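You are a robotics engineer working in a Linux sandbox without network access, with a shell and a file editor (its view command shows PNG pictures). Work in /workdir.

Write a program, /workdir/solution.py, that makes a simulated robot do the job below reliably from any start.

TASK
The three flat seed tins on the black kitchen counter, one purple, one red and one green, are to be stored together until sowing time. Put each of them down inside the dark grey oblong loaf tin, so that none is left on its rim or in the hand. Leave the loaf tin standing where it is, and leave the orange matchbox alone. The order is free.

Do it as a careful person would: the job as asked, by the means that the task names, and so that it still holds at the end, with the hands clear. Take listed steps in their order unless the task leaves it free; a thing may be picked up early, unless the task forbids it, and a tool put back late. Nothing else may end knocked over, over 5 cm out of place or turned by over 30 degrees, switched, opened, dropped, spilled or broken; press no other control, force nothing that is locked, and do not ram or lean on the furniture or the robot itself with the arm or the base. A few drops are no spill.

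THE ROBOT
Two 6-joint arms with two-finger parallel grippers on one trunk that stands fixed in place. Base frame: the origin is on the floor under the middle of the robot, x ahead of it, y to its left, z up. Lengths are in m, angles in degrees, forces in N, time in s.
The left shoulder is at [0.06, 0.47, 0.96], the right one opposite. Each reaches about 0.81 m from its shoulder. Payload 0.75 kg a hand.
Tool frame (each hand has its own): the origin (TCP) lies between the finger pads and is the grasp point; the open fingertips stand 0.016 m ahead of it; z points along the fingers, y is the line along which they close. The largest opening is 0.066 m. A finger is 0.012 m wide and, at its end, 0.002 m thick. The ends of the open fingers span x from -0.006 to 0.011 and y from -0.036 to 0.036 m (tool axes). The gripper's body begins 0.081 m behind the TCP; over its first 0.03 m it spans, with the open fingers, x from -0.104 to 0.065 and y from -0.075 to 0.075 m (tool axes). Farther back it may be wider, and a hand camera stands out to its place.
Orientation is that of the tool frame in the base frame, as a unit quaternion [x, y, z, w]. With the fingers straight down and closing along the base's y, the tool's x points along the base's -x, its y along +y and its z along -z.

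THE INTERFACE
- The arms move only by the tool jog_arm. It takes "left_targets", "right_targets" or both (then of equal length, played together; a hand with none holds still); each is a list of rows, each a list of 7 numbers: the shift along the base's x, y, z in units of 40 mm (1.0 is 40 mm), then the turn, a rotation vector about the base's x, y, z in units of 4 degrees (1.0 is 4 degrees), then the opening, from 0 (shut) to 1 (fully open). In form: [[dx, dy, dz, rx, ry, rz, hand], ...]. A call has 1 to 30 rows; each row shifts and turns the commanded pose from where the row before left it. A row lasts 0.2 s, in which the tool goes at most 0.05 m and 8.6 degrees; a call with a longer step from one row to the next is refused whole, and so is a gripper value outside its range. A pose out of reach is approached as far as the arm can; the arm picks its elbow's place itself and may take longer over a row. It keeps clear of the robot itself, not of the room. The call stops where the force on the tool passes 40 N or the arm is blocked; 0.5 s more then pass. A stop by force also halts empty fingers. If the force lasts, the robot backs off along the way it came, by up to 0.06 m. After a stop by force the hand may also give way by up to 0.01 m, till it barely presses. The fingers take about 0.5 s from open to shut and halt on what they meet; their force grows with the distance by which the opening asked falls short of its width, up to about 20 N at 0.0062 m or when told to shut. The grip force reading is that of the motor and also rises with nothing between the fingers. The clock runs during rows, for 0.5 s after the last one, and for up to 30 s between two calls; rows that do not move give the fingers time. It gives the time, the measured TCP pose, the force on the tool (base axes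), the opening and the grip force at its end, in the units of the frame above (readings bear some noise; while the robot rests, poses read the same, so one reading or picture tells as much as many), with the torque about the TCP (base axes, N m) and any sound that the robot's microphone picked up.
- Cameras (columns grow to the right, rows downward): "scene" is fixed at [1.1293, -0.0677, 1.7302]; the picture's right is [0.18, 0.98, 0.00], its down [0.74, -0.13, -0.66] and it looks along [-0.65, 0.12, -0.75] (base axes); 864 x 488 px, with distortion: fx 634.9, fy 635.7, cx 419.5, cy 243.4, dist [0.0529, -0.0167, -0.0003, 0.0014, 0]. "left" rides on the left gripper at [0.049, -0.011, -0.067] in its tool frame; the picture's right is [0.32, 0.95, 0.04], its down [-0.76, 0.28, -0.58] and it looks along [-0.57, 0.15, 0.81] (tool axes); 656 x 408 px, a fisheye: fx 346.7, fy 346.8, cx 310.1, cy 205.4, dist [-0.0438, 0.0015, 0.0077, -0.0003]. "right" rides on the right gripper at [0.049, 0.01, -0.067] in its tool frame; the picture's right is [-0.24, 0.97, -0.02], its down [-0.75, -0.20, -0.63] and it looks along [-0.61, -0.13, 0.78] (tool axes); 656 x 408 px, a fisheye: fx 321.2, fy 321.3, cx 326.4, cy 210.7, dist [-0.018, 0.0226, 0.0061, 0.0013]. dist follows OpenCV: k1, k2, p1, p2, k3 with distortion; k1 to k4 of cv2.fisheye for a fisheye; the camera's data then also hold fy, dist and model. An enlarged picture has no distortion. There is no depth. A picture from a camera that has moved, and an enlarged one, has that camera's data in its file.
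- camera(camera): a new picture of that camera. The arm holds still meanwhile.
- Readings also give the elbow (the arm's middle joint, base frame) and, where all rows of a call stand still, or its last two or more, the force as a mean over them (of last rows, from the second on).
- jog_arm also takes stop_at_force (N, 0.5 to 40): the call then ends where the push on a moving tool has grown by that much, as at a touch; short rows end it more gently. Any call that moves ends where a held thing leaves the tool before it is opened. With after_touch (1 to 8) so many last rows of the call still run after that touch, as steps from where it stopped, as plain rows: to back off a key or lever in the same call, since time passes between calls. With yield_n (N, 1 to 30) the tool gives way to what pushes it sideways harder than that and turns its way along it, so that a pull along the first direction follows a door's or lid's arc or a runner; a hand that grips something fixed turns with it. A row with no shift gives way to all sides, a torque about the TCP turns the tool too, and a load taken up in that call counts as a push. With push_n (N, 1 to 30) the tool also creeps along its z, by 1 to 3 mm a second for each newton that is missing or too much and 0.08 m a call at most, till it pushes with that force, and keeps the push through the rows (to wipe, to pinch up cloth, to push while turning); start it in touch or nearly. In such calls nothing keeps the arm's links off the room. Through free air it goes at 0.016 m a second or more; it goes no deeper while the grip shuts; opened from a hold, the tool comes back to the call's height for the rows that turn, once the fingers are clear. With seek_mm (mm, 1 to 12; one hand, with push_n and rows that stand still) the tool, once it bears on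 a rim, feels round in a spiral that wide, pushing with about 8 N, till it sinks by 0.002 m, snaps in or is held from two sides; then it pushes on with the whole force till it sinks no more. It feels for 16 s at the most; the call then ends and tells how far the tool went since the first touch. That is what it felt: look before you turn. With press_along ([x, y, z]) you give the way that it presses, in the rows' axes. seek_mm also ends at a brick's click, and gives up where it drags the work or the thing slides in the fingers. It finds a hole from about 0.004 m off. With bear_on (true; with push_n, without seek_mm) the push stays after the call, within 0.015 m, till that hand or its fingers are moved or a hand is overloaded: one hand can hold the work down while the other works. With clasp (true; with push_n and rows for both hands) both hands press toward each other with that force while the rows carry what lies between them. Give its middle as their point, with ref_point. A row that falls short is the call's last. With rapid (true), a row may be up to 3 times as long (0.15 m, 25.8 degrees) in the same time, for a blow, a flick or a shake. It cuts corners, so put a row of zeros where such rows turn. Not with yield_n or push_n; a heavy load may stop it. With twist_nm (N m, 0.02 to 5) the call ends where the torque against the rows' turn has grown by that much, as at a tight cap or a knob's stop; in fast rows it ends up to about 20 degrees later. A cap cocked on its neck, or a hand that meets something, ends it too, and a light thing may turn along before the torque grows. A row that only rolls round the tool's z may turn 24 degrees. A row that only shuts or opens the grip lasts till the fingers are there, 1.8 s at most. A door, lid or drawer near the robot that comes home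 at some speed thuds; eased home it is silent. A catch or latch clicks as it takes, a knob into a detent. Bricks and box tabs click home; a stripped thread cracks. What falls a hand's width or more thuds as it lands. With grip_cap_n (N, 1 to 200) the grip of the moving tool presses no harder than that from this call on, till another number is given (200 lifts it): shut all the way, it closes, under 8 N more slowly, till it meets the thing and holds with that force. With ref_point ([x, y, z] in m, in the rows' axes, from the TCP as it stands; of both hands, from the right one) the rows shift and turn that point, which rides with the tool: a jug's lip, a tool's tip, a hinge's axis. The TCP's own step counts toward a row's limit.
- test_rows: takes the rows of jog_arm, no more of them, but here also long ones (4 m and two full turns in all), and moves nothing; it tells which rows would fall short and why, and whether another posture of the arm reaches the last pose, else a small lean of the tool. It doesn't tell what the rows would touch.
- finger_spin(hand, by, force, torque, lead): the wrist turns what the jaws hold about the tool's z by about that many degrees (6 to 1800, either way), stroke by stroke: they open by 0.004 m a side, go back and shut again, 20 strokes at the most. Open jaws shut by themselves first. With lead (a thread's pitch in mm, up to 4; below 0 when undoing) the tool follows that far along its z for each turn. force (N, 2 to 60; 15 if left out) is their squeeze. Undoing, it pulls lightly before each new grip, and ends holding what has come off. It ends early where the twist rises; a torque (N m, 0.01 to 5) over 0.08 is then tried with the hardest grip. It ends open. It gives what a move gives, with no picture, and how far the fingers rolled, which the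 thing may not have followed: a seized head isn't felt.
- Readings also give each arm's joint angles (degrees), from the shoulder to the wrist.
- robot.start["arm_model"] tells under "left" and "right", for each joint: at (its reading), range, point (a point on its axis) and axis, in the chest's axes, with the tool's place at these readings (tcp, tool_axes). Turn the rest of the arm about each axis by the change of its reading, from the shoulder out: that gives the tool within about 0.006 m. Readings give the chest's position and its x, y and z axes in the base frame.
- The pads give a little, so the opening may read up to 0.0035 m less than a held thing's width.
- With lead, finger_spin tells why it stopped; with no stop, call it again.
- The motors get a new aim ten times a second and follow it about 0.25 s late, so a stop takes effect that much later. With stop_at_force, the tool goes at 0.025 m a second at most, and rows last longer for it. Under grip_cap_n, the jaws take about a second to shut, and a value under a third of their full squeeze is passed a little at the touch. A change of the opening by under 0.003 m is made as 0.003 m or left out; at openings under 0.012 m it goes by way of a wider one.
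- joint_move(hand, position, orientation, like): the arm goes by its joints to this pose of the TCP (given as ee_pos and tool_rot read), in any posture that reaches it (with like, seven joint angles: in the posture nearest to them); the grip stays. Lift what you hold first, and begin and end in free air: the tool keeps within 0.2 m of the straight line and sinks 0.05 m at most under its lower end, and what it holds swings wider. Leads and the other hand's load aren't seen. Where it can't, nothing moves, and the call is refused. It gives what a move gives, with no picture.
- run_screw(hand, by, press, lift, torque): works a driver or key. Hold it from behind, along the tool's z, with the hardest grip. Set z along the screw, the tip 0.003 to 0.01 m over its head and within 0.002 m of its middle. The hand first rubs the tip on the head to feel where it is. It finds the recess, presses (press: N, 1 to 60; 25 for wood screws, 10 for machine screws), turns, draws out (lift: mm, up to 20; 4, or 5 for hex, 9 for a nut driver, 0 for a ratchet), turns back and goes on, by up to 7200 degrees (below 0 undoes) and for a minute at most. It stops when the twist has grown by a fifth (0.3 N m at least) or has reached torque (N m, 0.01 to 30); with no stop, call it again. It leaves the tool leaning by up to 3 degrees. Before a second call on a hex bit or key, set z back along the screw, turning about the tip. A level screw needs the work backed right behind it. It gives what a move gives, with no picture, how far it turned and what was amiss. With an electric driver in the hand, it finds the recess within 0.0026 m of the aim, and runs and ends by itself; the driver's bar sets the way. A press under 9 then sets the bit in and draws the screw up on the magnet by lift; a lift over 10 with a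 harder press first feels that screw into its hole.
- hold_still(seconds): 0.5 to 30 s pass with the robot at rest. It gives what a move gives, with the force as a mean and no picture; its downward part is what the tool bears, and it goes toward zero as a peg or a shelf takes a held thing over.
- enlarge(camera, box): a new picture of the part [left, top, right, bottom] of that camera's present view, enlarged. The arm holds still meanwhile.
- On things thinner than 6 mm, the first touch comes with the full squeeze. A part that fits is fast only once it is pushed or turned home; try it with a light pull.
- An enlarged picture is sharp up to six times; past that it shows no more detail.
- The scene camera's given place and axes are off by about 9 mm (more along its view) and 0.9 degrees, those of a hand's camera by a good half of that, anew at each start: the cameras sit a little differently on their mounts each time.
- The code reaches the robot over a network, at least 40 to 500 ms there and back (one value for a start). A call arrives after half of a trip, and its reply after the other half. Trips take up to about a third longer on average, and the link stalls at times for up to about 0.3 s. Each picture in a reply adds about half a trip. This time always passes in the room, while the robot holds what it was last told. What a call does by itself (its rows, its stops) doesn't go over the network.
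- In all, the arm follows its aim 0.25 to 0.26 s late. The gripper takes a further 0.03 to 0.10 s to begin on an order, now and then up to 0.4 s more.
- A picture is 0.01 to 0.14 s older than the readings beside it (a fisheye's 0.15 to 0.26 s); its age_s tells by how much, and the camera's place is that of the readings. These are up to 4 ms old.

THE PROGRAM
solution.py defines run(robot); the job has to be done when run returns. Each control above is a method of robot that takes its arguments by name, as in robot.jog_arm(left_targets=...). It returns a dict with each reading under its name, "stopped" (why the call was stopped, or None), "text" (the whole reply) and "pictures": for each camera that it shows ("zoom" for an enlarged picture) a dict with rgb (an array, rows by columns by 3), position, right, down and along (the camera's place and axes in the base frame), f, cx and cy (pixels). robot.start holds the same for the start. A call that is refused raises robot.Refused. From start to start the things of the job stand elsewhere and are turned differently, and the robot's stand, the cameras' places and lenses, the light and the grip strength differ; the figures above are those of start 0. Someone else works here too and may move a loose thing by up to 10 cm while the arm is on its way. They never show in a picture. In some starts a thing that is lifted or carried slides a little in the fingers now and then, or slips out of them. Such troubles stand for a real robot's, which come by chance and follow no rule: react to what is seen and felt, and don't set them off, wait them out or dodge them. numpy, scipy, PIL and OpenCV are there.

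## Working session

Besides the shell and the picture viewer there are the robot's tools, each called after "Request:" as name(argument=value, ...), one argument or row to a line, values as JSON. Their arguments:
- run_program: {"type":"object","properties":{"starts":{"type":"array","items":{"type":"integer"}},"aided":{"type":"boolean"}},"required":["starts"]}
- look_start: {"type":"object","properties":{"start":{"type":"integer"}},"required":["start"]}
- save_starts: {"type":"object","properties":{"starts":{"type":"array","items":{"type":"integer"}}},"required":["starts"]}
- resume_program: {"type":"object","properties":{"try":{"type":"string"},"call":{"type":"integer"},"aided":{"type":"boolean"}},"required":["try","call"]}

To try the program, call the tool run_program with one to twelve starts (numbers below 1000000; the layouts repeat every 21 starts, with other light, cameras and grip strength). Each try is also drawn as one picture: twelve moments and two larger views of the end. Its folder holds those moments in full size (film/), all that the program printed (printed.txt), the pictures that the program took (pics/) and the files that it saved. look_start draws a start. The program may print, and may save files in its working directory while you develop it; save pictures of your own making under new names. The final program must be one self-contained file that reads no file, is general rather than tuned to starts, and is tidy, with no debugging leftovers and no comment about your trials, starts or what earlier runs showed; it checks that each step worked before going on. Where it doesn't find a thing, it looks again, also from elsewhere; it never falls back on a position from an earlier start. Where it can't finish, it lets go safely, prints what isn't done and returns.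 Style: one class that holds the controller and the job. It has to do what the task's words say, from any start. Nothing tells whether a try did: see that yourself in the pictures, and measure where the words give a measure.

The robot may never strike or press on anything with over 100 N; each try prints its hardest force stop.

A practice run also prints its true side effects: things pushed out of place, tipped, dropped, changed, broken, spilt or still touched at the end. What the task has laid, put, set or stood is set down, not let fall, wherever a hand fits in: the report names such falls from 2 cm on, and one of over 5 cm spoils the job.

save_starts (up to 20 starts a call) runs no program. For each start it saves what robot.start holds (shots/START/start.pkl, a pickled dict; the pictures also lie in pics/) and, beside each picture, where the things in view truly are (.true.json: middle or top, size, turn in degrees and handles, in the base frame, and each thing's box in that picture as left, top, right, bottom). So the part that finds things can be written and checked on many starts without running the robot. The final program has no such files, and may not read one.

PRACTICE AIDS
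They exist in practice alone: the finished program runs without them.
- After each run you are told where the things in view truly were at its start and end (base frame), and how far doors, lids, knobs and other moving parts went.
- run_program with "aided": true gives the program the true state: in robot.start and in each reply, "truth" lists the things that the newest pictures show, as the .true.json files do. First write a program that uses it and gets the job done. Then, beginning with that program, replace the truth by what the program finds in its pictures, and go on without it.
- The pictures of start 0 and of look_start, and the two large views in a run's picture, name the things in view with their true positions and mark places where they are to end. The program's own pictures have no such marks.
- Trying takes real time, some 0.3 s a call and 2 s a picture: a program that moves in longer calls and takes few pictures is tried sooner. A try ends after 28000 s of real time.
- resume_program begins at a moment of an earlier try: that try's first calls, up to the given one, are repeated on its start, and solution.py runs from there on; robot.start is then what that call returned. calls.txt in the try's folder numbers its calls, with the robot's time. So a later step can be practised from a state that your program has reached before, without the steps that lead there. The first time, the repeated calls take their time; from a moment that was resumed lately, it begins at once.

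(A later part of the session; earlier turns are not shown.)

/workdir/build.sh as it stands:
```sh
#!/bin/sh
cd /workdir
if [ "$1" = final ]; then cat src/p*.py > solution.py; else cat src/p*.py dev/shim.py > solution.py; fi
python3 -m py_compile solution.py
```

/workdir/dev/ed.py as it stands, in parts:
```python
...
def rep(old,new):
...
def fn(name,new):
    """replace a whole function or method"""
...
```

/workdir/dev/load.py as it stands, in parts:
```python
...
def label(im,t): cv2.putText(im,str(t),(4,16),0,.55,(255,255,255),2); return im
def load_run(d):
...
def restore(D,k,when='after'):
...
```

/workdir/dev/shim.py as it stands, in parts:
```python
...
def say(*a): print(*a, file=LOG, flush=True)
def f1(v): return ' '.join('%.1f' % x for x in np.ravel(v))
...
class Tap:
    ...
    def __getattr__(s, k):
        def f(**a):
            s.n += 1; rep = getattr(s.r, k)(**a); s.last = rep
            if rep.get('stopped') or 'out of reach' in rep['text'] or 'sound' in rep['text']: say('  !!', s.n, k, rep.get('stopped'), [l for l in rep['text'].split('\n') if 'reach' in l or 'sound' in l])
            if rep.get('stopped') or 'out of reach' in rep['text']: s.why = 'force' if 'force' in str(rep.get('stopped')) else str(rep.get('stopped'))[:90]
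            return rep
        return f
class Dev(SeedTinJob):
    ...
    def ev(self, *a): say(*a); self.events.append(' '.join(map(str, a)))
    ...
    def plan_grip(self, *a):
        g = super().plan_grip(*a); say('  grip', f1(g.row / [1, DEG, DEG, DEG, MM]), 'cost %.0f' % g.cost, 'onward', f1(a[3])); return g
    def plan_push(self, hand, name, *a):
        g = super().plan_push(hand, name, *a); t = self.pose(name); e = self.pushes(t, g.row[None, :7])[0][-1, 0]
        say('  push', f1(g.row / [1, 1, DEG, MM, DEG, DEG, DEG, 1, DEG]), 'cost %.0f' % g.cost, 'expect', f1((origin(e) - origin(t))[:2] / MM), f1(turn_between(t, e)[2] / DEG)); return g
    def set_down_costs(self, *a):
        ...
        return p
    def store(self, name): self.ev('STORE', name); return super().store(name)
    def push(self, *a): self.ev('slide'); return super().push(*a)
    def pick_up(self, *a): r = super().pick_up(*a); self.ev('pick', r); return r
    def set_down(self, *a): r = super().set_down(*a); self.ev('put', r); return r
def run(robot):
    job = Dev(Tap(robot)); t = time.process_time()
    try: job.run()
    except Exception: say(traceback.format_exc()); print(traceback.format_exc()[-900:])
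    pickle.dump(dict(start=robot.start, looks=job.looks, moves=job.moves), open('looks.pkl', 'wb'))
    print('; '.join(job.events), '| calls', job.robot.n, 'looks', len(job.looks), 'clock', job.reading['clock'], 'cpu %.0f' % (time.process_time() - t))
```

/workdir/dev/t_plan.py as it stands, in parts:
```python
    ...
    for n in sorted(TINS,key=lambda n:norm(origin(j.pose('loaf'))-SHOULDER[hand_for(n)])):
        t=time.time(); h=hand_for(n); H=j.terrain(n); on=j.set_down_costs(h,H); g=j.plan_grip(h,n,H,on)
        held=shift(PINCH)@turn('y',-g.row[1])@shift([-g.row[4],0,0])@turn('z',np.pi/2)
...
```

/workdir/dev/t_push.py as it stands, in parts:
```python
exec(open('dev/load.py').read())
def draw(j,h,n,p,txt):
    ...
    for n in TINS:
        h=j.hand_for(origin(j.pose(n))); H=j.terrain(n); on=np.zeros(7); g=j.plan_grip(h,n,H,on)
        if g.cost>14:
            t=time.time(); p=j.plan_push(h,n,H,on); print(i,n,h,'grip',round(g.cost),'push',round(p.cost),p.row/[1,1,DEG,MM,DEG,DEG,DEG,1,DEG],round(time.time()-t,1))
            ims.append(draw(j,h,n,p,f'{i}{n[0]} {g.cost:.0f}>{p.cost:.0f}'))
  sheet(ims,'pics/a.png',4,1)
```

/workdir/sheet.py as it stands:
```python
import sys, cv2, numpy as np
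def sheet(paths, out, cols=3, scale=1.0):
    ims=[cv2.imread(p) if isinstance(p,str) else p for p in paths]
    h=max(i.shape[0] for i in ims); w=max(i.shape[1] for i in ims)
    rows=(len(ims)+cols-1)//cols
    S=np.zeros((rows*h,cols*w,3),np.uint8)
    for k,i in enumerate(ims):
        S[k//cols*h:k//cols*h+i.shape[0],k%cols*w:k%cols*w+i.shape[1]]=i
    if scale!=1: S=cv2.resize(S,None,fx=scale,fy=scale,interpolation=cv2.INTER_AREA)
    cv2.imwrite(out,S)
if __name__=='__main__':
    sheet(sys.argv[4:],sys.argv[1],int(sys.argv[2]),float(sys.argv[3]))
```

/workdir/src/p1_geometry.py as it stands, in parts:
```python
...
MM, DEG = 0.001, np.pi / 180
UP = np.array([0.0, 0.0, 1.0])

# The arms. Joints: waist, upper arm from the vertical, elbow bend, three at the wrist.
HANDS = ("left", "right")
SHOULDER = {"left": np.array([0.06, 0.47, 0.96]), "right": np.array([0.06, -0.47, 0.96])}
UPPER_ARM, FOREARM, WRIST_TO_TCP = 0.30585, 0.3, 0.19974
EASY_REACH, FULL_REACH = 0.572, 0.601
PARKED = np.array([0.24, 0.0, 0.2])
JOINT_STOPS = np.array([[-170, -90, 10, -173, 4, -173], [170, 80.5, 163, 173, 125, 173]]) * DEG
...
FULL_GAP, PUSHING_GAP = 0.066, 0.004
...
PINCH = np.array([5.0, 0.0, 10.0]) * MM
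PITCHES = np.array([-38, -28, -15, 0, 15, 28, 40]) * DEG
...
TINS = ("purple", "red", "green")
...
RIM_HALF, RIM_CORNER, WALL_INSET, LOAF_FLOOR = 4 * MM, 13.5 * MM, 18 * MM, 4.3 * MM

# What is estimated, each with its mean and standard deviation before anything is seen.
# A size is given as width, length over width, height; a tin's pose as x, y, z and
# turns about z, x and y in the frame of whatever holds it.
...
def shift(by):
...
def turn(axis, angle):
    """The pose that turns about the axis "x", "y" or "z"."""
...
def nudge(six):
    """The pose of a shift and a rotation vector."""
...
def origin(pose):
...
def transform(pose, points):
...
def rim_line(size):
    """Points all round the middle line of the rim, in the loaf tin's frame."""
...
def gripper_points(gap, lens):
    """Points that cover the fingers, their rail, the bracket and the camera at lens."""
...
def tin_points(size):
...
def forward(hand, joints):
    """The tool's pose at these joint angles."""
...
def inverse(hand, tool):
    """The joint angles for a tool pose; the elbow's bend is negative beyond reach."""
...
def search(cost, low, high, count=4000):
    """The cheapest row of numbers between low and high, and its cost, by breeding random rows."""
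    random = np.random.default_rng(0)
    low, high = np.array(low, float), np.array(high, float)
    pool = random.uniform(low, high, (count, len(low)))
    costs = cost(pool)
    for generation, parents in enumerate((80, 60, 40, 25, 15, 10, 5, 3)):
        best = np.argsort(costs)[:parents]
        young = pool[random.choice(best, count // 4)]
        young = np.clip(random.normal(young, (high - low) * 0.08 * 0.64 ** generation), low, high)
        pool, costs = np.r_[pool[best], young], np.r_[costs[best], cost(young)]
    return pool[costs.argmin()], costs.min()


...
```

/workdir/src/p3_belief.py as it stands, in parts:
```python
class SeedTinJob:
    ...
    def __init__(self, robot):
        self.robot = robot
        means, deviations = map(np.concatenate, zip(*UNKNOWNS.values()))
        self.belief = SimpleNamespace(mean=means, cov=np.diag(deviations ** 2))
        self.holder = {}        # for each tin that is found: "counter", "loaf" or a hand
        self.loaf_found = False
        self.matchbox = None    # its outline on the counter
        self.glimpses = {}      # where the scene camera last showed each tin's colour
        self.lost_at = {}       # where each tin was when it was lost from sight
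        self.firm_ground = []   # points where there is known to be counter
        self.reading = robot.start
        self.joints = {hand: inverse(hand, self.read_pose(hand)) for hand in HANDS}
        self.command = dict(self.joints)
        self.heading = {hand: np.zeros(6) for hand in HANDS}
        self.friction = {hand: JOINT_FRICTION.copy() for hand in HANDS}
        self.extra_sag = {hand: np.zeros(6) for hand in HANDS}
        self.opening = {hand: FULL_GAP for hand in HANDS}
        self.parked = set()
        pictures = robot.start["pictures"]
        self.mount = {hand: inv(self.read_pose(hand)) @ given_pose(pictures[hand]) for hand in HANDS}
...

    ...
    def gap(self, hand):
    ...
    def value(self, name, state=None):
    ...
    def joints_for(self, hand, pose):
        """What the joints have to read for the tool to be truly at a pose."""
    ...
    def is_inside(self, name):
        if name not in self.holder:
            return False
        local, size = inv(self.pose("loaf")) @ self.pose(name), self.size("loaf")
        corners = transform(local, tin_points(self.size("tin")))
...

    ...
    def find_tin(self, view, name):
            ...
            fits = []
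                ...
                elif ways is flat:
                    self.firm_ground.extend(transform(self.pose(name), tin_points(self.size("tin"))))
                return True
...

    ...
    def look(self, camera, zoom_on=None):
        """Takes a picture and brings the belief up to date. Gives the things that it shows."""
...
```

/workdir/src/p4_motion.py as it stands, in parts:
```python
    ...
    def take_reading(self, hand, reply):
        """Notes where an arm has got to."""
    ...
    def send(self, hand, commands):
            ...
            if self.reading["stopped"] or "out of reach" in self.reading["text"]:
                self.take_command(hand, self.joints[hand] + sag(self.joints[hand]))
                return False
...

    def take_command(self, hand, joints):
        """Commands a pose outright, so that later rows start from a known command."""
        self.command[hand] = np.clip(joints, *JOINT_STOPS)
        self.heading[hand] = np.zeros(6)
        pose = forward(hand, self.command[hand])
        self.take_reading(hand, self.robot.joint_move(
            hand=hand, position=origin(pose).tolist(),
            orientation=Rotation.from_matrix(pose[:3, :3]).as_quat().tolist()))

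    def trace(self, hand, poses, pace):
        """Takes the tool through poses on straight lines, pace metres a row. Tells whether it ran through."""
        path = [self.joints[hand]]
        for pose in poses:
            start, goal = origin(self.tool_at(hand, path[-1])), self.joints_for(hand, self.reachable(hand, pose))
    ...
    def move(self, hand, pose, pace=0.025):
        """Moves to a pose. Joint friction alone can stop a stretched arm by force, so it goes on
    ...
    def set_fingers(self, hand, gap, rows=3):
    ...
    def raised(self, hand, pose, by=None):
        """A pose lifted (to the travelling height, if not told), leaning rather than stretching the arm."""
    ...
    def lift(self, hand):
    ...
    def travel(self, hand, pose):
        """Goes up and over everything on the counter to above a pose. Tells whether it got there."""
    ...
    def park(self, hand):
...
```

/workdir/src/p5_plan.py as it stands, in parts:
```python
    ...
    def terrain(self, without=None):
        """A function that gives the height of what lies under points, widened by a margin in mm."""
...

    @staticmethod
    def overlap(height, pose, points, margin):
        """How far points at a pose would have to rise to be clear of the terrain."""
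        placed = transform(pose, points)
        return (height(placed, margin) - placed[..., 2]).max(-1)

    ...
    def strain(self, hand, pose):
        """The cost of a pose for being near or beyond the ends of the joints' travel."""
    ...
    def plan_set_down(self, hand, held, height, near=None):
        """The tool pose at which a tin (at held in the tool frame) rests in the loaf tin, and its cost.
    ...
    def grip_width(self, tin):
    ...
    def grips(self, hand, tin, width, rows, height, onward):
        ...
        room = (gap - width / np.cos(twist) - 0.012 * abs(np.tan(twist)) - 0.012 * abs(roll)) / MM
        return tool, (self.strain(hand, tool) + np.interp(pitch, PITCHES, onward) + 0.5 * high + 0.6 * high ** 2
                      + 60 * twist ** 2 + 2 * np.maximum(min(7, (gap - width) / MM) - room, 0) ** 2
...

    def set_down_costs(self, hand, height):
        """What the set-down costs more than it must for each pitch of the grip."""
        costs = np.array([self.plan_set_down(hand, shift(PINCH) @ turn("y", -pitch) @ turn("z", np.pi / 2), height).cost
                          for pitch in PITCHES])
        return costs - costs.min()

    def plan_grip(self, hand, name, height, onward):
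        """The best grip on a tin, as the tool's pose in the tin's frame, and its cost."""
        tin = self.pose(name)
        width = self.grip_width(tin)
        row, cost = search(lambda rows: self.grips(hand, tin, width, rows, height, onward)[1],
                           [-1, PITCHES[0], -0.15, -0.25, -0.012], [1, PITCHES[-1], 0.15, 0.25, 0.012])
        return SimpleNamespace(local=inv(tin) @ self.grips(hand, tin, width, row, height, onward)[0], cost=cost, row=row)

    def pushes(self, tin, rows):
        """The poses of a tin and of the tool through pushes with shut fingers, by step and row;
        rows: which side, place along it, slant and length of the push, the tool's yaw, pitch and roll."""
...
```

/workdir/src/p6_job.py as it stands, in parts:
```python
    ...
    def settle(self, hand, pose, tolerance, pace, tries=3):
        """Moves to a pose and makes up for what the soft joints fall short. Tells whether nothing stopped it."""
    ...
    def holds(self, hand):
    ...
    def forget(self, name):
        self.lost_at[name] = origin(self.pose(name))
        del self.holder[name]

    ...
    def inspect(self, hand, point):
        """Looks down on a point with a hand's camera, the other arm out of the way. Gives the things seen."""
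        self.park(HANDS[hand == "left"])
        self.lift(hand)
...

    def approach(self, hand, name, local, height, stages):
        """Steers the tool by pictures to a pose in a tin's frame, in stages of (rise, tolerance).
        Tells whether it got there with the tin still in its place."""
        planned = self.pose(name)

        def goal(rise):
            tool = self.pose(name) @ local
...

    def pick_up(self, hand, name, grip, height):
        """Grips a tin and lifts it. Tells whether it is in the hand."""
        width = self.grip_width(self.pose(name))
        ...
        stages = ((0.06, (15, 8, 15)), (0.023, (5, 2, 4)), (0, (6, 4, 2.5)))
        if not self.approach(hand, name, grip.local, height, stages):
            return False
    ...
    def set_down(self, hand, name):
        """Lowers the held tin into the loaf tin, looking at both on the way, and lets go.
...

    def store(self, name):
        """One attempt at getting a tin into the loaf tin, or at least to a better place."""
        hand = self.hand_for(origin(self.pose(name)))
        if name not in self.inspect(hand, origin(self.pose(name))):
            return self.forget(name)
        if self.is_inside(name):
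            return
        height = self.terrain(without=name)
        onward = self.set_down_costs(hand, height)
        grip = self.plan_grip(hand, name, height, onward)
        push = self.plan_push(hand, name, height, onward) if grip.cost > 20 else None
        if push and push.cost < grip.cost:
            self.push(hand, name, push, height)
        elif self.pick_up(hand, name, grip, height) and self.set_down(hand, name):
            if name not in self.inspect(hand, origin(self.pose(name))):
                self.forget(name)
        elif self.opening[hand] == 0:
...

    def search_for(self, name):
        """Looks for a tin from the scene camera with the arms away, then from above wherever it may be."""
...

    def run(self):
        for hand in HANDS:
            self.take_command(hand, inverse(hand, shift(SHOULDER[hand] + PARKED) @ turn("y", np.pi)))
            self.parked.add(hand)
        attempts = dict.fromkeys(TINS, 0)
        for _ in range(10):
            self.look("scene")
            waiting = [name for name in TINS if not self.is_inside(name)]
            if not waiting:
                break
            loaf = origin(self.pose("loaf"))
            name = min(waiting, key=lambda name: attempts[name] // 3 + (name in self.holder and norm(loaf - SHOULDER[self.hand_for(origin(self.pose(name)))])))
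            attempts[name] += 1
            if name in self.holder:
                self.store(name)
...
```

```bash
cd /workdir && cat > /tmp/e.py <<'E'
exec(open('/workdir/dev/ed.py').read())
rep('''    random = np.random.default_rng(0)
    low, high = np.array(low, float), np.array(high, float)
    pool = random.uniform''','''    low, high = np.array(low, float), np.array(high, float)
    pool = RANDOM.uniform''')
rep("pool[random.choice","pool[RANDOM.choice"); rep("np.clip(random.normal","np.clip(RANDOM.normal")
rep("UP = np.array([0.0, 0.0, 1.0])\n","UP = np.array([0.0, 0.0, 1.0])\nRANDOM = np.random.default_rng(0)\n")
fn('set_down_costs','''
    def set_down_costs(self, hand, height):
        """What the set-down costs for each pitch of the grip."""
        grips = shift(PINCH) @ turn("y", -PITCHES) @ turn("z", np.pi / 2)
        return np.array([self.plan_set_down(hand, held, height).cost for held in grips])
''')
fn('plan_grip','''
    def plan_grip(self, hand, name, height, onward):
        """The best grip on a tin, as the tool's pose in the tin's frame, and its cost."""
        tin = self.pose(name)
        width = self.grip_width(tin)
        row, cost = search(lambda rows: self.grips(hand, tin, width, rows, height, onward)[1],
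                           [-1, PITCHES[0], -0.15, -0.25, -0.012], [1, PITCHES[-1], 0.15, 0.25, 0.012])
        return SimpleNamespace(step=self.carry, hand=hand, cost=cost, row=row,
                               path=inv(tin) @ self.grips(hand, tin, width, row[None], height, onward)[0])
''')
rep("np.interp(pitch, PITCHES, onward)","np.interp(pitch, PITCHES, onward[hand])")
fn('plan_push','''
    def plan_push(self, hand, taker, name, height, onward):
        """The tool's poses (in the tin's frame) that push a tin to where the hand taker grips it easily."""
        tin, size = self.pose(name), self.size("tin")
        gripper, outline = self.gripper(hand, PUSHING_GAP), tin_points(size)[1::2]
        ground = np.r_[self.firm_ground, transform(self.pose("loaf"), rim_line(self.size("loaf")) * 0.8)]
        borders, whole = ConvexHull(ground[:, :2]).equations, self.terrain()

        def cost(rows):
            tins, tools = self.pushes(tin, rows[:, :7])
            grip = np.pad(rows[:, 7:], ((0, 0), (0, 3)))
            nearly, fully = (self.grips(taker, end, size[0], grip, height, onward)[1] for end in tins[-2:])
            hits = [self.overlap(whole, tools[0], gripper, 3), *self.overlap(height, tools[1::2], gripper, 5),
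                    self.overlap(height, tins[2], outline, 0), self.overlap(height, tins[4], outline, 12)]
            spin = np.ptp(self.joints_for(hand, tools[::5])[..., 5], axis=0)
            unknown = np.maximum((tins[-1, :, :2, 3] @ borders[:, :2].T + borders[:, 2]).max(1), 0)
            return (10 + 30 * np.log1p((0.3 * nearly + 0.7 * fully) / 30) + self.strain(hand, tools[::5]).sum(0)
                    + np.dot([20, 20, 20, 20, 1, 1], np.maximum(np.add(hits, 2 * MM), 0)) / MM
                    + 100 * (spin > np.pi) + unknown / MM
                    + 40 * rows[:, 3] + 6 * rows[:, 2] ** 2 + 6 * (rows[:, 5:7] ** 2).sum(1))

        row, total = search(cost, [0, -1, -0.5, 0.015, -np.pi, -0.9, -0.6, -1, -0.6],
                            [4, 1, 0.5, 0.12, np.pi, 0.9, 0.6, 1, 0.6], 12000)
        return SimpleNamespace(step=self.push, hand=hand, cost=total, row=row,
                               path=inv(tin) @ self.pushes(tin, row[None, :7])[1][:, 0])

    def plan_step(self, name):
        """The best thing to do with a tin: to carry it with either hand, or to push it to a better place first."""
        height, tin = self.terrain(without=name), self.pose(name)
        costs = np.array([self.set_down_costs(hand, height) for hand in HANDS])
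        onward = dict(zip(HANDS, costs - costs.min()))
        plans = [self.plan_grip(hand, name, height, onward) for hand in HANDS]
        if min(plan.cost for plan in plans) > 20 and tin[2, 3] < self.pose("counter")[2, 3] + 6 * MM:
            plans += [self.plan_push(hand, taker, name, height, onward) for taker in HANDS
                      for hand in {taker, self.nearest_hand(origin(tin))} if onward[taker].min() < 40]
        return min(plans, key=lambda plan: plan.cost)
''')
fn('hand_for','''
    @staticmethod
    def nearest_hand(point):
        return min(HANDS, key=lambda hand: norm(point - SHOULDER[hand]))
''')
rep('''    def approach(self, hand, name, local, height, stages):''','''    def approach(self, hand, name, local, stages):''')
rep('''        planned = self.pose(name)

        def goal''','''        planned, height = self.pose(name), self.terrain(without=name)

        def goal''')
rep('''    def pick_up(self, hand, name, grip, height):
        """Grips a tin and lifts it. Tells whether it is in the hand."""''','''    def pick_up(self, hand, name, grip):
        """Grips a tin (with the tool at grip in its frame) and lifts it. Tells whether it is in the hand."""''')
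rep("self.approach(hand, name, grip.local, height, stages)","self.approach(hand, name, grip, stages)")
fn('push','''
    def push(self, hand, name, path):
        """Lowers the shut fingers beside a tin and pushes it along a path given in its frame."""
        if self.approach(hand, name, path[0], [(0.045, (15, 15, 15))]):
            start, *onward = self.pose(name) @ path
            self.set_fingers(hand, PUSHING_GAP)
            if all(self.settle(hand, self.raised(hand, start, rise), (3, 3, 2.5), 0.005) for rise in (0.02, 0)):
                self.trace(hand, onward, 0.004)

    def carry(self, hand, name, path):
        """Takes a tin over into the loaf tin and looks whether it lies there; failing that, puts it back."""
        home = self.pose(name) @ path[0]
        stored = self.pick_up(hand, name, path[0]) and self.set_down(hand, name)
        if self.holder[name] == hand and self.holds(hand) and self.travel(hand, home):
            tin = home @ inv(self.pose(hand)) @ self.pose(name)
            rise = self.overlap(self.terrain(), tin, tin_points(self.size("tin")), 1)
            self.move(hand, self.raised(hand, home, max(rise, 0)), 0.005)
        if self.opening[hand] == 0:
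            self.set_fingers(hand, self.gap(hand) + 8 * MM)
        if self.holder[name] == hand or stored and name not in self.inspect(hand, origin(self.pose(name))):
            self.forget(name)
''')
fn('store','''
    def store(self, name):
        """One attempt at getting a tin into the loaf tin, or at least to a better place."""
        hand = self.nearest_hand(origin(self.pose(name)))
        if name not in self.inspect(hand, origin(self.pose(name))):
            self.forget(name)
        elif not self.is_inside(name):
            plan = self.plan_step(name)
            if plan.hand != hand:
                self.inspect(plan.hand, origin(self.pose(name)))
                plan = self.plan_step(name)
            if plan.cost < HOPELESS:
                self.park(OTHER[plan.hand])
                plan.step(plan.hand, name, plan.path)
                self.lift(plan.hand)
''')
rep('self.park(HANDS[hand == "left"])','self.park(OTHER[hand])')
rep('HANDS = ("left", "right")\n','HANDS = ("left", "right")\nOTHER = dict(zip(HANDS, HANDS[::-1]))\n')
rep('\n# What is estimated,','''
# The job: attempts for each thing, the cost of a plan that is not worth trying, and where
# to look for what is missing (in the loaf tin's frame).
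MOST_ATTEMPTS, HOPELESS = 10, 300
LOOKOUTS = np.array([[0, -5, 0], [0, 5, 0], [14, -8, 0], [14, 8, 0], [-14, -8, 0], [-14, 8, 0],
                     [0, -20, 0], [0, 20, 0]]) / 100

# What is estimated,''')
fn('search_for','''
    def search_for(self, thing):
        """Looks for a thing from the scene camera with the arms away, then from above wherever it may be.
        Tells whether it was found."""
        for hand in HANDS:
            self.park(hand)
        if thing in self.look("scene"):
            return True
        spots = [*self.glimpses.get(thing, [])[:2], *self.lost_at.get(thing, []),
                 *transform(self.pose("loaf"), LOOKOUTS)]
        spots = np.multiply(spots, [1, 1, 0]) + origin(self.pose("counter"))
        return any(thing in self.inspect(self.nearest_hand(spot), spot) for spot in spots)

    def next_thing(self, attempts):
        """What to see to next, if anything. What is missing comes first, then the tins beside
        the arm that is nearer to the loaf tin, for it to fill the far end."""

        def rank(thing):
            if thing not in self.holder:
                return attempts[thing] // 3, 0
            shoulder = SHOULDER[self.nearest_hand(origin(self.pose(thing)))]
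            return attempts[thing] // 3, norm(origin(self.pose("loaf")) - shoulder)

        waiting = [name for name in TINS if not self.is_inside(name)] if self.loaf_found else ["loaf"]
        return min((thing for thing in waiting if attempts[thing] < MOST_ATTEMPTS), key=rank, default=None)

    def work(self):
        """Sees to one thing after another, until a look with both arms away shows nothing more to do."""
        attempts = dict.fromkeys(TINS + ("loaf",), 0)
        for hand in HANDS:
            self.take_command(hand, inverse(hand, shift(SHOULDER[hand] + PARKED) @ turn("y", np.pi)))
            self.parked.add(hand)
        self.look("scene")
        while thing := self.next_thing(attempts):
            attempts[thing] += 1
            if thing in self.holder:
                self.store(thing)
            elif not self.search_for(thing):
                attempts[thing] += 3
            if not self.next_thing(attempts):
                for hand in HANDS:
                    self.park(hand)
            self.look("scene")
''')
rep("self.lost_at[name] = origin(self.pose(name))","self.lost_at[name] = [origin(self.pose(name))]")
fn('run','''
    def run(self):
        try:
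            self.work()
        except self.robot.Refused as refusal:
            print(f"Stopped early, because the robot refused a call: {refusal}")
        left_out = [name for name in TINS if not self.is_inside(name)]
        if not self.loaf_found:
            print("Not done: the loaf tin was not found, so no seed tin is stored.")
        elif left_out:
            print(f"Not done: these seed tins were not seen inside the loaf tin: {', '.join(left_out)}.")
        else:
            print("Done: all three seed tins lie inside the loaf tin.")
''')
rep('''        if name not in self.holder:
            return False
        local''','''        if name not in self.holder or not self.loaf_found:
            return False
        local''')
fn('take_command','''
    def take_command(self, hand, joints):
        """Commands a pose outright, so that later rows start from a known command."""
        self.command[hand] = np.clip(joints, *JOINT_STOPS)
        self.heading[hand] = np.zeros(6)
        pose = forward(hand, self.command[hand])
        try:
            self.take_reading(hand, self.robot.joint_move(
                hand=hand, position=origin(pose).tolist(),
                orientation=Rotation.from_matrix(pose[:3, :3]).as_quat().tolist()))
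        except self.robot.Refused:
            self.command[hand] = self.joints[hand]
''')
rep("self.firm_ground = []   # points","self.firm_ground = np.zeros((0, 3))   # points")
rep('''self.firm_ground.extend(transform(self.pose(name), tin_points(self.size("tin"))))''','''self.firm_ground = np.r_[self.firm_ground, transform(self.pose(name), tin_points(self.size("tin")))]''')
# shim
rep("say('  grip', f1(g.row / [1, DEG, DEG, DEG, MM]), 'cost %.0f' % g.cost, 'onward', f1(a[3]))","say('  grip', a[0], f1(g.row / [1, DEG, DEG, DEG, MM]), 'cost %.0f' % g.cost, 'onward', a[3][a[0]].round())")
rep('''    def plan_push(self, hand, name, *a):
        g = super().plan_push(hand, name, *a)''','''    def plan_push(self, hand, taker, name, *a):
        g = super().plan_push(hand, taker, name, *a)''')
rep("say('  push', f1","say('  push', hand, taker, f1")
rep("            s.n += 1; rep = getattr(s.r, k)(**a); s.last = rep\n","""            s.n += 1
            try: rep = getattr(s.r, k)(**a); s.last = rep
            except s.Refused as e: say('  !! REFUSED', s.n, k, e); print('REFUSED', k, str(e)[:200]); raise
""")
rep("""    def store(self, name): self.ev('STORE', name); return super().store(name)""","""    def store(self, name): say('STORE', name); self.events.append(name[0].upper()); return super().store(name)""")
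rep("""r = super().pick_up(*a); self.ev('pick', r); return r""","""r = super().pick_up(*a); say('pick', r); self.events.extend([] if r else ['NOPICK']); return r""")
rep("""r = super().set_down(*a); self.ev('put', r); return r""","""r = super().set_down(*a); say('put', r); self.events.append('ok' if r else 'NOPUT'); return r""")
rep("'; '.join(job.events)","' '.join(job.events)")
E
python3 /tmp/e.py && ./build.sh && python3 --version
sed -i 's/j.firm_ground.extend(transform(j.pose(n),tin_points(j.size(.tin.))))/j.firm_ground=np.r_[j.firm_ground,transform(j.pose(n),tin_points(j.size("tin")))]/; s/j.hand_for/j.nearest_hand/; s/on=np.zeros(7)/on={h:np.zeros(7)}/; s/plan_push(h,n/plan_push(h,h,n/' dev/t_push.py
sed -i 's/g=j.plan_grip(h,n,H,on)/on-=on.min(); g=j.plan_grip(h,n,H,{h:on})/' dev/t_plan.py; python3 dev/t_push.py 6 8; python3 dev/t_plan.py 3
```

```text
Python 3.13.15
6 red right grip 17 push 14 [  3.6   1.  -18.3  35.4 104.8  -5.9  14.1   0.8  26.5] 1.6
6 green left grip 18 push 14 [   3.5   -0.9   26.    18.6 -177.5    5.4   -1.8   -0.8  -31.8] 1.5
8 green right grip 40 push 78 [  1.3   0.3   7.8  19.6 -95.7  17.4 -19.6   0.1 -34.3] 1.5
3 p r grip [28.  -0.   4.7 -0. ] 2 on [7 4 4 6 3 0 3] | put [  4  60 -15  27  27] 9 fall 12 sup 4 tilt 27 t 1.1
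3 r r grip [-28.   -0.    0.9   0.4] 2 on [4 1 1 4 0 4 3] | put [  -6  -52 -180  -22   -3] 2 fall 5 sup 4 tilt 6 t 1.1
3 g l grip [28.   0.   0.1  0.1] 1 on [ 6  2  6  9  5  0 28] | put [  -4  -33 -162   39  -12] 20 fall 14 sup 23 tilt 17 t 1.1
```

Request:
run_program(
  starts=[0,4,5,6,8,9,11,13,17,18],
  aided=true,
)

```text
start 0: the program ran to its end; ended at 235 s after 121 calls; force stops 0; side effects: none; picture: runs/016_start0/film.png
truly, at the start (base frame, m): seed tin middle [0.451, -0.245, 0.915], turned 68.0 degrees; loaf tin top [0.619, -0.074, 0.911], turned 168.0 degrees; seed tin middle [0.66, -0.239, 0.915], turned -21.0 degrees; seed tin middle [0.575, 0.086, 0.915], turned -63.0 degrees; loaf tin middle [0.619, -0.074, 0.944], turned 168.0 degrees
truly, at the end (base frame, m): seed tin middle [0.677, -0.086, 0.92], turned -24.0 degrees; loaf tin top [0.619, -0.074, 0.911], turned 168.0 degrees; seed tin middle [0.598, -0.062, 0.92], turned -15.0 degrees; seed tin middle [0.628, -0.077, 0.937], turned 25.0 degrees
truly, parts that move: peninsula second drawer slides from 0 (shut) to 410 (open) mm: 0 at the start, 0 to 0 on the way, 0 at the end
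Done: all three seed tins lie inside the loaf tin.
P ok R stop(stopped in row 9 (right hand): the held thing left the tool; the commanded pose is now the) NOPICK R stop(stopped in row 11 (right hand): the held thing left the tool; the commanded pose is now th) NOPICK R ok G ok refound green 47 @49 | calls 121 looks 51 clock 234.2 cpu 28

start 4: the program ran to its end; ended at 292 s after 144 calls; force stops 0; side effects: seed tin was let fall 3 cm into its place; picture: runs/016_start4/film.png
truly, at the start (base frame, m): seed tin middle [0.398, -0.108, 0.914], turned -179.0 degrees; loaf tin top [0.598, 0.004, 0.909], turned 177.0 degrees; seed tin middle [0.618, -0.105, 0.914], turned -97.0 degrees; seed tin middle [0.486, 0.177, 0.914], turned 77.0 degrees; loaf tin middle [0.598, 0.004, 0.941], turned 177.0 degrees
truly, at the end (base frame, m): seed tin middle [0.593, 0.016, 0.919], turned -178.0 degrees; loaf tin top [0.596, 0.015, 0.909], turned 176.0 degrees; seed tin middle [0.536, 0.019, 0.93], turned 108.0 degrees; seed tin middle [0.666, 0.011, 0.919], turned 5.0 degrees; mug middle [0.651, 0.597, 0.949], turned 127.0 degrees
Not done: these seed tins were not seen inside the loaf tin: red.
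G ok P ok R slide refound red 20 @30 R ok R refound green 21 @44 R R R SEARCH red R R refound red 178 @56 NOPICK refound red 178 @58 R | calls 144 looks 61 clock 292.2 cpu 47

start 5: the program ran to its end; ended at 212 s after 105 calls; force stops 0; side effects: none; picture: runs/016_start5/film.png
truly, at the start (base frame, m): seed tin middle [0.435, -0.168, 0.926], turned 158.0 degrees; loaf tin top [0.568, -0.029, 0.92], turned -178.0 degrees; seed tin middle [0.61, -0.156, 0.926], turned -141.0 degrees; seed tin middle [0.509, 0.106, 0.926], turned 141.0 degrees; loaf tin middle [0.568, -0.029, 0.949], turned -178.0 degrees
truly, at the end (base frame, m): seed tin middle [0.625, -0.031, 0.929], turned 165.0 degrees; loaf tin top [0.568, -0.029, 0.92], turned -178.0 degrees; seed tin middle [0.512, -0.02, 0.929], turned -177.0 degrees; seed tin middle [0.507, -0.024, 0.949], turned -174.0 degrees
truly, parts that move: peninsula top drawer slides from 0 (shut) to 410 (open) mm: 74.3 at the start, 74.3 to 74.3 on the way, 74.3 at the end
Done: all three seed tins lie inside the loaf tin.
SEARCH purple P ok R slide refound red 87 @19 R ok G ok | calls 105 looks 46 clock 211.6 cpu 26

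start 6: the program ran to its end; ended at 235 s after 110 calls; force stops 0; side effects: seed tin was let fall 2 cm into its place; picture: runs/016_start6/film.png
truly, at the start (base frame, m): seed tin middle [0.45, -0.133, 0.926], turned -89.0 degrees; loaf tin top [0.58, -0.017, 0.92], turned 176.0 degrees; seed tin middle [0.575, -0.156, 0.926], turned -149.0 degrees; seed tin middle [0.522, 0.106, 0.926], turned -101.0 degrees; loaf tin middle [0.58, -0.017, 0.949], turned 176.0 degrees
truly, at the end (base frame, m): seed tin middle [0.644, -0.023, 0.929], turned -20.0 degrees; loaf tin top [0.579, -0.019, 0.92], turned 177.0 degrees; seed tin middle [0.567, -0.021, 0.929], turned -14.0 degrees; seed tin middle [0.548, -0.02, 0.948], turned -163.0 degrees
truly, parts that move: peninsula second drawer slides from 0 (shut) to 410 (open) mm: 0 at the start, 0 to 0 on the way, 0 at the end
Done: all three seed tins lie inside the loaf tin.
P ok refound purple 33 @12 R slide refound red 24 @16 R ok G ok | calls 110 looks 43 clock 235.1 cpu 26

start 8: the program ran to its end; ended at 141 s after 90 calls; force stops 1, the hardest at 40 N; side effects: none; picture: runs/016_start8/film.png
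truly, at the start (base frame, m): seed tin middle [0.385, -0.337, 0.928], turned 6.0 degrees; loaf tin top [0.528, -0.149, 0.923], turned -180.0 degrees; seed tin middle [0.604, -0.293, 0.928], turned 146.0 degrees; seed tin middle [0.549, -0.007, 0.928], turned 105.0 degrees; loaf tin middle [0.528, -0.149, 0.952], turned -180.0 degrees; mug middle [0.625, 0.604, 0.963], turned 130.0 degrees
truly, at the end (base frame, m): seed tin middle [0.58, -0.146, 0.932], turned -10.0 degrees; loaf tin top [0.528, -0.149, 0.923], turned -180.0 degrees; seed tin middle [0.464, -0.147, 0.932], turned -176.0 degrees; seed tin middle [0.598, -0.142, 0.951], turned 102.0 degrees; mug middle [0.625, 0.604, 0.963], turned 130.0 degrees
Done: all three seed tins lie inside the loaf tin.
P ok R ok G stop(force) ok | calls 90 looks 40 clock 141.1 cpu 21

start 9: the program ran to its end; ended at 156 s after 93 calls; force stops 0; side effects: seed tin was let fall 3 cm into its place; picture: runs/016_start9/film.png
truly, at the start (base frame, m): seed tin middle [0.474, -0.179, 0.922], turned -175.0 degrees; loaf tin top [0.624, -0.021, 0.917], turned 175.0 degrees; seed tin middle [0.58, -0.18, 0.922], turned 17.0 degrees; seed tin middle [0.57, 0.129, 0.922], turned -51.0 degrees; loaf tin middle [0.624, -0.021, 0.947], turned 175.0 degrees
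truly, at the end (base frame, m): seed tin middle [0.676, -0.032, 0.926], turned 168.0 degrees; loaf tin top [0.619, -0.032, 0.917], turned -180.0 degrees; seed tin middle [0.676, -0.033, 0.944], turned -18.0 degrees; seed tin middle [0.61, -0.033, 0.946], turned 41.0 degrees
truly, parts that move: peninsula second drawer slides from 0 (shut) to 410 (open) mm: 0 at the start, 0 to 0 on the way, 0 at the end
Done: all three seed tins lie inside the loaf tin.
P ok R ok G ok | calls 93 looks 40 clock 155.7 cpu 23

start 11: the program ran to its end; ended at 193 s after 109 calls; force stops 5, the hardest at 40 N; side effects: seed tin was let fall 3 cm into its place; picture: runs/016_start11/film.png
truly, at the start (base frame, m): seed tin middle [0.538, -0.188, 0.928], turned -74.0 degrees; loaf tin top [0.557, 0.083, 0.922], turned -170.0 degrees; seed tin middle [0.567, -0.068, 0.928], turned 177.0 degrees; seed tin middle [0.521, 0.197, 0.928], turned -92.0 degrees; loaf tin middle [0.557, 0.083, 0.951], turned -170.0 degrees
truly, at the end (base frame, m): seed tin middle [0.549, 0.086, 0.931], turned 15.0 degrees; loaf tin top [0.556, 0.083, 0.922], turned -170.0 degrees; seed tin middle [0.533, 0.076, 0.949], turned 168.0 degrees; seed tin middle [0.618, 0.093, 0.931], turned -158.0 degrees; mug middle [0.561, 0.764, 0.963], turned 136.0 degrees
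Done: all three seed tins lie inside the loaf tin.
G ok P ok refound purple 49 @25 R stop(force) stop(force) stop(force) ok stop(force) stop(force) | calls 109 looks 40 clock 193.0 cpu 18

start 13: the program ran to its end; ended at 177 s after 95 calls; force stops 0; side effects: none; picture: runs/016_start13/film.png
truly, at the start (base frame, m): seed tin middle [0.444, -0.214, 0.915], turned 115.0 degrees; loaf tin top [0.54, 0.061, 0.91], turned -178.0 degrees; seed tin middle [0.549, -0.069, 0.915], turned -44.0 degrees; seed tin middle [0.506, 0.205, 0.915], turned -11.0 degrees; loaf tin middle [0.54, 0.061, 0.943], turned -178.0 degrees
truly, at the end (base frame, m): seed tin middle [0.576, 0.065, 0.936], turned 169.0 degrees; loaf tin top [0.539, 0.059, 0.91], turned -177.0 degrees; seed tin middle [0.508, 0.061, 0.919], turned -174.0 degrees; seed tin middle [0.593, 0.059, 0.919], turned 9.0 degrees
truly, parts that move: peninsula top drawer slides from 0 (shut) to 410 (open) mm: 71.7 at the start, 71.7 to 71.7 on the way, 71.7 at the end
Done: all three seed tins lie inside the loaf tin.
G ok P refound red 243 @15 refound red 265 @18 ok R ok | calls 95 looks 40 clock 176.6 cpu 24

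start 17: the program ran to its end; ended at 240 s after 120 calls; force stops 2, the hardest at 40 N; side effects: none; picture: runs/016_start17/film.png
truly, at the start (base frame, m): seed tin middle [0.424, -0.182, 0.928], turned 49.0 degrees; loaf tin top [0.512, 0.059, 0.923], turned 177.0 degrees; seed tin middle [0.544, -0.066, 0.928], turned 69.0 degrees; seed tin middle [0.48, 0.206, 0.928], turned -86.0 degrees; loaf tin middle [0.512, 0.059, 0.952], turned 177.0 degrees
truly, at the end (base frame, m): seed tin middle [0.472, 0.063, 0.932], turned -8.0 degrees; loaf tin top [0.512, 0.06, 0.923], turned 177.0 degrees; seed tin middle [0.466, 0.068, 0.95], turned 171.0 degrees; seed tin middle [0.575, 0.059, 0.932], turned -174.0 degrees; mug middle [0.598, 0.518, 0.963], turned 143.0 degrees
Done: all three seed tins lie inside the loaf tin.
G ok P ok stop(force) stop(force) R slide refound red 33 @29 R ok | calls 120 looks 43 clock 239.1 cpu 26

start 18: the program ran to its end; ended at 213 s after 105 calls; force stops 3, the hardest at 40 N; side effects: none; picture: runs/016_start18/film.png
truly, at the start (base frame, m): seed tin middle [0.434, -0.124, 0.924], turned -50.0 degrees; loaf tin top [0.602, 0.013, 0.919], turned 177.0 degrees; seed tin middle [0.591, -0.156, 0.924], turned -28.0 degrees; seed tin middle [0.499, 0.155, 0.924], turned -177.0 degrees; loaf tin middle [0.602, 0.013, 0.949], turned 177.0 degrees
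truly, at the end (base frame, m): seed tin middle [0.597, 0.02, 0.937], turned -17.0 degrees; loaf tin top [0.596, 0.023, 0.919], turned 174.0 degrees; seed tin middle [0.541, 0.032, 0.935], turned -17.0 degrees; seed tin middle [0.665, 0.018, 0.928], turned -167.0 degrees
truly, parts that move: peninsula second drawer slides from 0 (shut) to 410 (open) mm: 0 at the start, 0 to 0 on the way, 0 at the end
Done: all three seed tins lie inside the loaf tin.
G ok stop(force) stop(force) stop(force) P ok R ok | calls 105 looks 41 clock 211.8 cpu 18
```

```bash
cd /workdir && cat > dev/t_falls.py <<'E'
import sys,glob,re
for s in sys.argv[1:]:
    d=s if '/' in s else sorted(glob.glob(f'runs/*_start{s}'))[-1]
    L=open(d+'/log.txt').read().split('\n')
    for i,l in enumerate(L):
        if l.startswith('STORE'): name=l.split()[1]
        if l=='put True':
            k=max(j for j in range(i) if L[j].startswith('  put'))
            print(s[-8:],name[0],L[k][2:],'|',' ; '.join(re.search(r'e_tool (.*) q ',m).group(1) for m in L[k:i] if 'move' in m))
E
python3 dev/t_falls.py 0 4 5 6 9 11 13 17 18
```

```text
0 p put -2.2 -52.9 167.5 31.3 28.0 cost 12 tin z 28 held 0.2 0.2 18.5 pitch 25 | 1.8 2.0 0.1 dz 1.7
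0 r put 8.1 22.9 176.3 31.0 10.9 cost 7 tin z 24 held 5.3 0.1 10.4 pitch 40 | -0.6 0.5 -1.3 dz 0.9
0 g put 12.6 20.1 42.1 50.6 -14.3 cost 58 tin z 64 held 8.0 -0.4 10.2 pitch -26 | 0.5 -2.4 2.3 dz -0.5
4 g put 1.1 -60.6 23.3 40.8 -39.1 cost 20 tin z 34 held 3.1 0.1 11.0 pitch 31 | 4.2 -8.5 -7.6 dz 11.9 ; 4.3 -8.8 -6.3 dz 11.5
4 p put -1.8 9.6 8.3 28.0 -22.5 cost 9 tin z 25 held 5.2 -0.0 10.4 pitch 29 | 0.7 -5.1 -3.5 dz 5.1 ; -0.0 -4.6 -3.6 dz 4.7
4 r put -9.5 62.1 -40.5 -35.1 -4.7 cost 39 tin z 43 held 14.9 1.2 19.8 pitch 40 | 0.7 -1.2 -0.7 dz 0.3
5 p put 7.7 51.0 -17.9 32.5 24.2 cost 9 tin z 26 held 4.2 0.0 11.8 pitch 29 | 0.4 -0.8 0.8 dz -0.7
5 r put -9.1 -54.8 -180.7 -27.0 -4.9 cost 2 tin z 17 held 3.4 0.2 11.2 pitch -28 | -0.7 0.5 0.4 dz -0.1
5 g put -7.1 -56.8 -173.6 32.6 -2.3 cost 14 tin z 40 held 6.0 -0.1 9.0 pitch 28 | -1.6 0.5 1.1 dz -1.8
6 p put 0.1 -58.4 162.9 37.3 30.2 cost 14 tin z 28 held 4.6 -0.0 9.5 pitch 40 | 10.6 4.1 -9.5 dz 14.2 ; 9.2 4.6 -8.7 dz 13.1
6 r put -1.7 16.5 -7.2 -25.6 -16.5 cost 7 tin z 22 held 2.9 -0.2 10.3 pitch -27 | 1.3 -2.4 0.5 dz -0.3
6 g put -1.9 32.3 13.8 37.5 -13.4 cost 10 tin z 35 held 4.7 0.0 12.0 pitch 39 | 2.5 -0.5 -2.2 dz 3.3 ; 1.8 -0.5 -1.8 dz 2.6
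9 p put -1.6 -41.5 155.5 42.8 31.8 cost 31 tin z 40 held 4.3 -0.1 8.7 pitch 15 | 8.4 4.9 -7.3 dz 12.0 ; 8.2 4.8 -5.3 dz 10.6
9 r put -1.7 -38.6 149.7 37.3 37.9 cost 23 tin z 49 held 4.3 -0.1 11.8 pitch 15 | 2.2 2.2 -2.5 dz 3.9 ; 0.6 -0.8 -0.2 dz -0.0
9 g put 8.3 15.4 -152.1 -46.0 13.0 cost 45 tin z 46 held 4.9 0.3 11.7 pitch 28 | -4.2 2.5 -4.8 dz 6.7 ; -1.0 1.6 -1.7 dz 2.2
11 g put 2.7 58.7 -172.3 30.6 -16.3 cost 4 tin z 22 held 3.3 0.3 9.7 pitch 35 | -0.2 -0.3 -0.8 dz 0.7
11 p put 0.3 3.6 -21.8 40.2 34.0 cost 14 tin z 26 held 2.0 -0.1 10.6 pitch 40 | 15.1 19.0 -18.4 dz 30.4 ; 15.4 18.6 -18.9 dz 30.6
11 r put 2.8 -24.3 -27.4 41.2 13.4 cost 15 tin z 41 held 5.9 -0.2 9.6 pitch 29 | 3.4 2.0 -3.7 dz 5.3 ; 3.2 1.7 -3.1 dz 4.7
13 g put 4.0 53.2 -175.9 26.1 -12.0 cost 4 tin z 20 held 5.3 0.1 10.1 pitch 28 | 1.2 -1.0 -2.9 dz 3.3 ; 0.9 -0.6 -0.8 dz 1.2
13 p put -2.1 28.7 -14.6 33.9 32.4 cost 10 tin z 30 held 4.4 -0.0 10.7 pitch 28 | 8.5 4.9 -7.1 dz 11.6 ; 7.7 4.4 -6.9 dz 10.8
13 r put -5.3 -34.3 -19.9 32.9 6.9 cost 29 tin z 41 held 5.0 -0.1 9.8 pitch -18 | 0.2 0.1 -1.1 dz 1.0
17 g put 3.0 -59.5 10.0 20.6 -13.2 cost 4 tin z 21 held 2.6 0.2 12.1 pitch 19 | 0.3 0.1 0.8 dz -0.7
17 p put 0.4 39.7 174.3 26.2 9.6 cost 8 tin z 25 held 4.2 -0.1 9.0 pitch 15 | -2.1 0.5 -1.2 dz 0.2
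17 r put 5.2 45.8 175.1 33.8 4.9 cost 9 tin z 35 held 6.4 -0.1 12.1 pitch 40 | 1.3 -0.4 -1.4 dz 1.8
18 g put 0.4 -58.1 22.6 41.0 -37.5 cost 14 tin z 28 held 2.9 0.1 11.2 pitch 40 | 5.7 -6.3 -6.0 dz 10.4 ; 5.7 -6.6 -5.3 dz 10.2
18 p put 1.0 5.2 164.1 36.4 27.6 cost 14 tin z 28 held 4.6 -0.1 11.3 pitch 28 | 7.3 10.0 -9.8 dz 15.5 ; 7.4 10.5 -10.0 dz 15.9
18 r put -7.1 21.8 160.1 38.3 13.0 cost 15 tin z 40 held 4.5 -0.0 10.1 pitch 23 | 0.3 0.2 -0.7 dz 0.7
```

```bash
cd /workdir && sed -n '/STORE red/,/put /p' runs/016_start0/log.txt | grep -v "^      err\|^ look" | cut -c1-250 | head -48
```

```text
STORE red
   move #32 r z 124 e_tool -0.3 0.2 1.9 dz -1.6 q [ 18  43  45   9  56 140] F 1.9 0.9 0.3 gap 65.8 
  grip left -0.8 40.0 8.6 -14.3 -8.7 cost 15963 onward [114. 111. 104.  96.  96.  99. 106.]
  grip right 0.4 32.3 -0.0 2.8 -0.4 cost 3 onward [5. 2. 4. 7. 4. 0. 1.]
   move #34 r z 123 e_tool 0.5 0.2 -2.7 dz 2.5 q [  9  46  39  28  70 122] F -25.0 -4.1 -9.2 gap 65.8 
   move #35 r z 75 e_tool 0.9 -0.5 -2.9 dz 2.8 q [  9  51  39  29  71 119] F -25.7 -3.3 -6.0 gap 65.8 
   move #37 r z 38 e_tool -0.3 0.5 -0.9 dz 0.6 q [ 11  57  36  28  69 120] F -27.3 -5.8 -3.9 gap 65.8 
   move #39 r z 15 e_tool 1.1 1.3 -0.5 dz 1.0 q [ 12  63  29  28  71 122] F -18.2 -4.5 -1.2 gap 65.8 
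   fingers #41 0.0 -> 55.3 20.2 tin 54.4 74.1 18.7
  !! 42 jog_arm stopped in row 9 (right hand): the held thing left the tool; the commanded pose is now the measured one []
   move #43 r z 148 e_tool -26.2 -6.2 31.9 dz -41.7 q [ 13  54  30  28  70 125] F 12.1 1.9 3.6 gap 0.0 STOPPED
stop(stopped in row 9 (right hand): the held thing left the tool; the commanded pose is now the)
pick False
   fingers #44 8.0 -> 8.0 0.0 tin 54.4 74.1 18.7
   move #45 r z 124 e_tool -1.8 -1.3 2.4 dz -3.1 q [ 13  53  29  28  70 126] F 31.3 6.6 5.0 gap 8.0 
STORE red
   move #47 r z 124 e_tool 0.4 -0.5 1.8 dz -1.3 q [ 18  44  44  12  55 133] F 27.8 8.2 5.1 gap 65.8 
  grip left -0.2 40.0 8.6 -14.3 -3.0 cost 16631 onward [111. 112. 100.  93.  95.  96. 103.]
  grip right 0.8 40.0 -0.0 3.0 -0.3 cost 4 onward [1. 6. 7. 3. 0. 2. 1.]
   move #49 r z 123 e_tool 0.6 -1.2 -1.6 dz 1.5 q [  7  48  39  36  71 117] F -24.7 -1.1 -6.8 gap 65.8 
   move #50 r z 74 e_tool 0.3 -0.2 -0.8 dz 0.8 q [  6  51  42  37  69 113] F 2.9 0.3 6.5 gap 65.8 
   move #52 r z 37 e_tool -1.3 1.1 -0.4 dz -0.5 q [  9  57  39  37  65 113] F -25.2 -4.8 -2.1 gap 65.8 
   move #54 r z 14 e_tool -0.1 1.5 -0.0 dz -0.0 q [ 11  62  34  36  65 115] F -25.1 -5.0 -0.9 gap 65.8 
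   fingers #56 0.0 -> 55.3 20.2 tin 54.3 74.1 18.7
  !! 57 jog_arm stopped in row 11 (right hand): the held thing left the tool; the commanded pose is now the measured one []
   move #58 r z 148 e_tool -12.1 -0.8 10.8 dz -16.2 q [ 11  51  34  35  63 121] F -5.1 -0.5 -2.9 gap 0.0 STOPPED
stop(stopped in row 11 (right hand): the held thing left the tool; the commanded pose is now th)
pick False
   fingers #59 8.0 -> 8.0 0.1 tin 54.3 74.1 18.7
STORE red
   move #61 r z 130 e_tool 1.8 0.7 0.7 dz 0.7 q [ 17  43  44  23  59 116] F 26.1 6.7 6.1 gap 66.0 
  grip left 0.2 40.0 8.6 -14.3 5.1 cost 17459 onward [113. 109. 102.  99.  98.  98. 104.]
  grip right -0.9 40.0 -0.0 2.5 -0.3 cost 3 onward [12. 22. 15.  8.  4.  1.  0.]
   move #63 r z 123 e_tool -0.7 0.4 0.2 dz -0.6 q [  8  48  39  34  70 122] F -25.5 -2.8 -7.1 gap 66.0 
   move #64 r z 74 e_tool -0.9 0.0 -0.5 dz -0.2 q [  8  48  47  36  64 118] F 3.7 -0.6 6.6 gap 66.0 
   move #66 r z 37 e_tool -0.0 -1.4 1.3 dz -1.0 q [ 11  55  42  35  61 119] F -23.7 -5.5 -1.9 gap 66.0 
   move #68 r z 14 e_tool -1.0 0.0 -0.7 dz -0.1 q [ 12  59  38  35  60 119] F -25.0 -6.7 0.5 gap 66.0 
   fingers #70 0.0 -> 55.3 20.3 tin 54.3 74.1 18.7
   move #71 r z 148 e_tool 0.4 1.4 -0.4 dz 0.7 q [ 13  48  37  34  58 125] F 10.3 1.8 -3.9 gap 55.3 
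pick True
  put 8.7 25.6 177.2 31.3 11.1 cost 6 tin z 24 held 5.3 0.1 10.4 pitch 40
```

```bash
cd /workdir && cat > dev/t_block.py <<'E'
exec(open('dev/load.py').read())
import re
ims=[]
for a in sys.argv[1:]:
    s,c=a.split(':'); d=s if '/' in s else sorted(glob.glob(f'runs/*_start{s}'))[-1]; D=load_run(d); L=open(d+'/log.txt').read().split('\n')
    for i,l in enumerate(L):
        if l.startswith('STORE'): name=l.split()[1]
        if l.startswith(' look'): k=int(l.split()[1])
        if l.startswith('   move'): n=int(re.search(r'#(\d+)',l).group(1))
        if l=='put True' and name[0]==c: break
    j,_,_=restore(D,k); m=[m for m in D['moves'] if m['n']==n][0]; h=m['hand']; j.joints[h]=m['q']; T=j.pose(h)
    im=np.full((330,760,3),255,np.uint8); size=j.size('loaf')
    def dots(P,col,r=1):
        for p in P/MM:
            cv2.circle(im,(int(190+2*p[1]),int(240+2*p[2])),r,col,-1) if abs(p[1])<95 else 0; cv2.circle(im,(int(600+2*p[0]),int(240+2*p[2])),r,col,-1) if p[0]>-110 else 0
    dots(gripper_points(j.gap(h),origin(j.mount[h]@nudge(j.value((h,'mount'))))),(0,0,0)); dots(transform(inv(T)@j.pose(name),tin_points(j.size('tin'))),(0,160,0),2)
    for w in (-2,2):
        R=rim_line(size+np.array([w,w,0])*RIM_HALF); R=np.linspace(R,np.roll(R,1,0),4).reshape(-1,3); P=transform(inv(T)@j.pose('loaf'),R)
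        P=P[(abs(P[:,1])<.085)&(P[:,2]<-.01)]
        dots(P,(255,180,120)); dots(P[abs(P[:,0]-.004)<.035],(0,0,255))
    ims.append(label(im,'')); cv2.putText(im,a+' '+h+' dz %.0f'%(m['e'][2]/MM),(5,320),0,.5,(0,0,0),1)
sheet(ims,'pics/a.png',2,.9)
E
python3 dev/t_block.py 4:g 6:p 9:p 11:p 13:p 18:g 18:p 11:r
```

```text
(no output)
```

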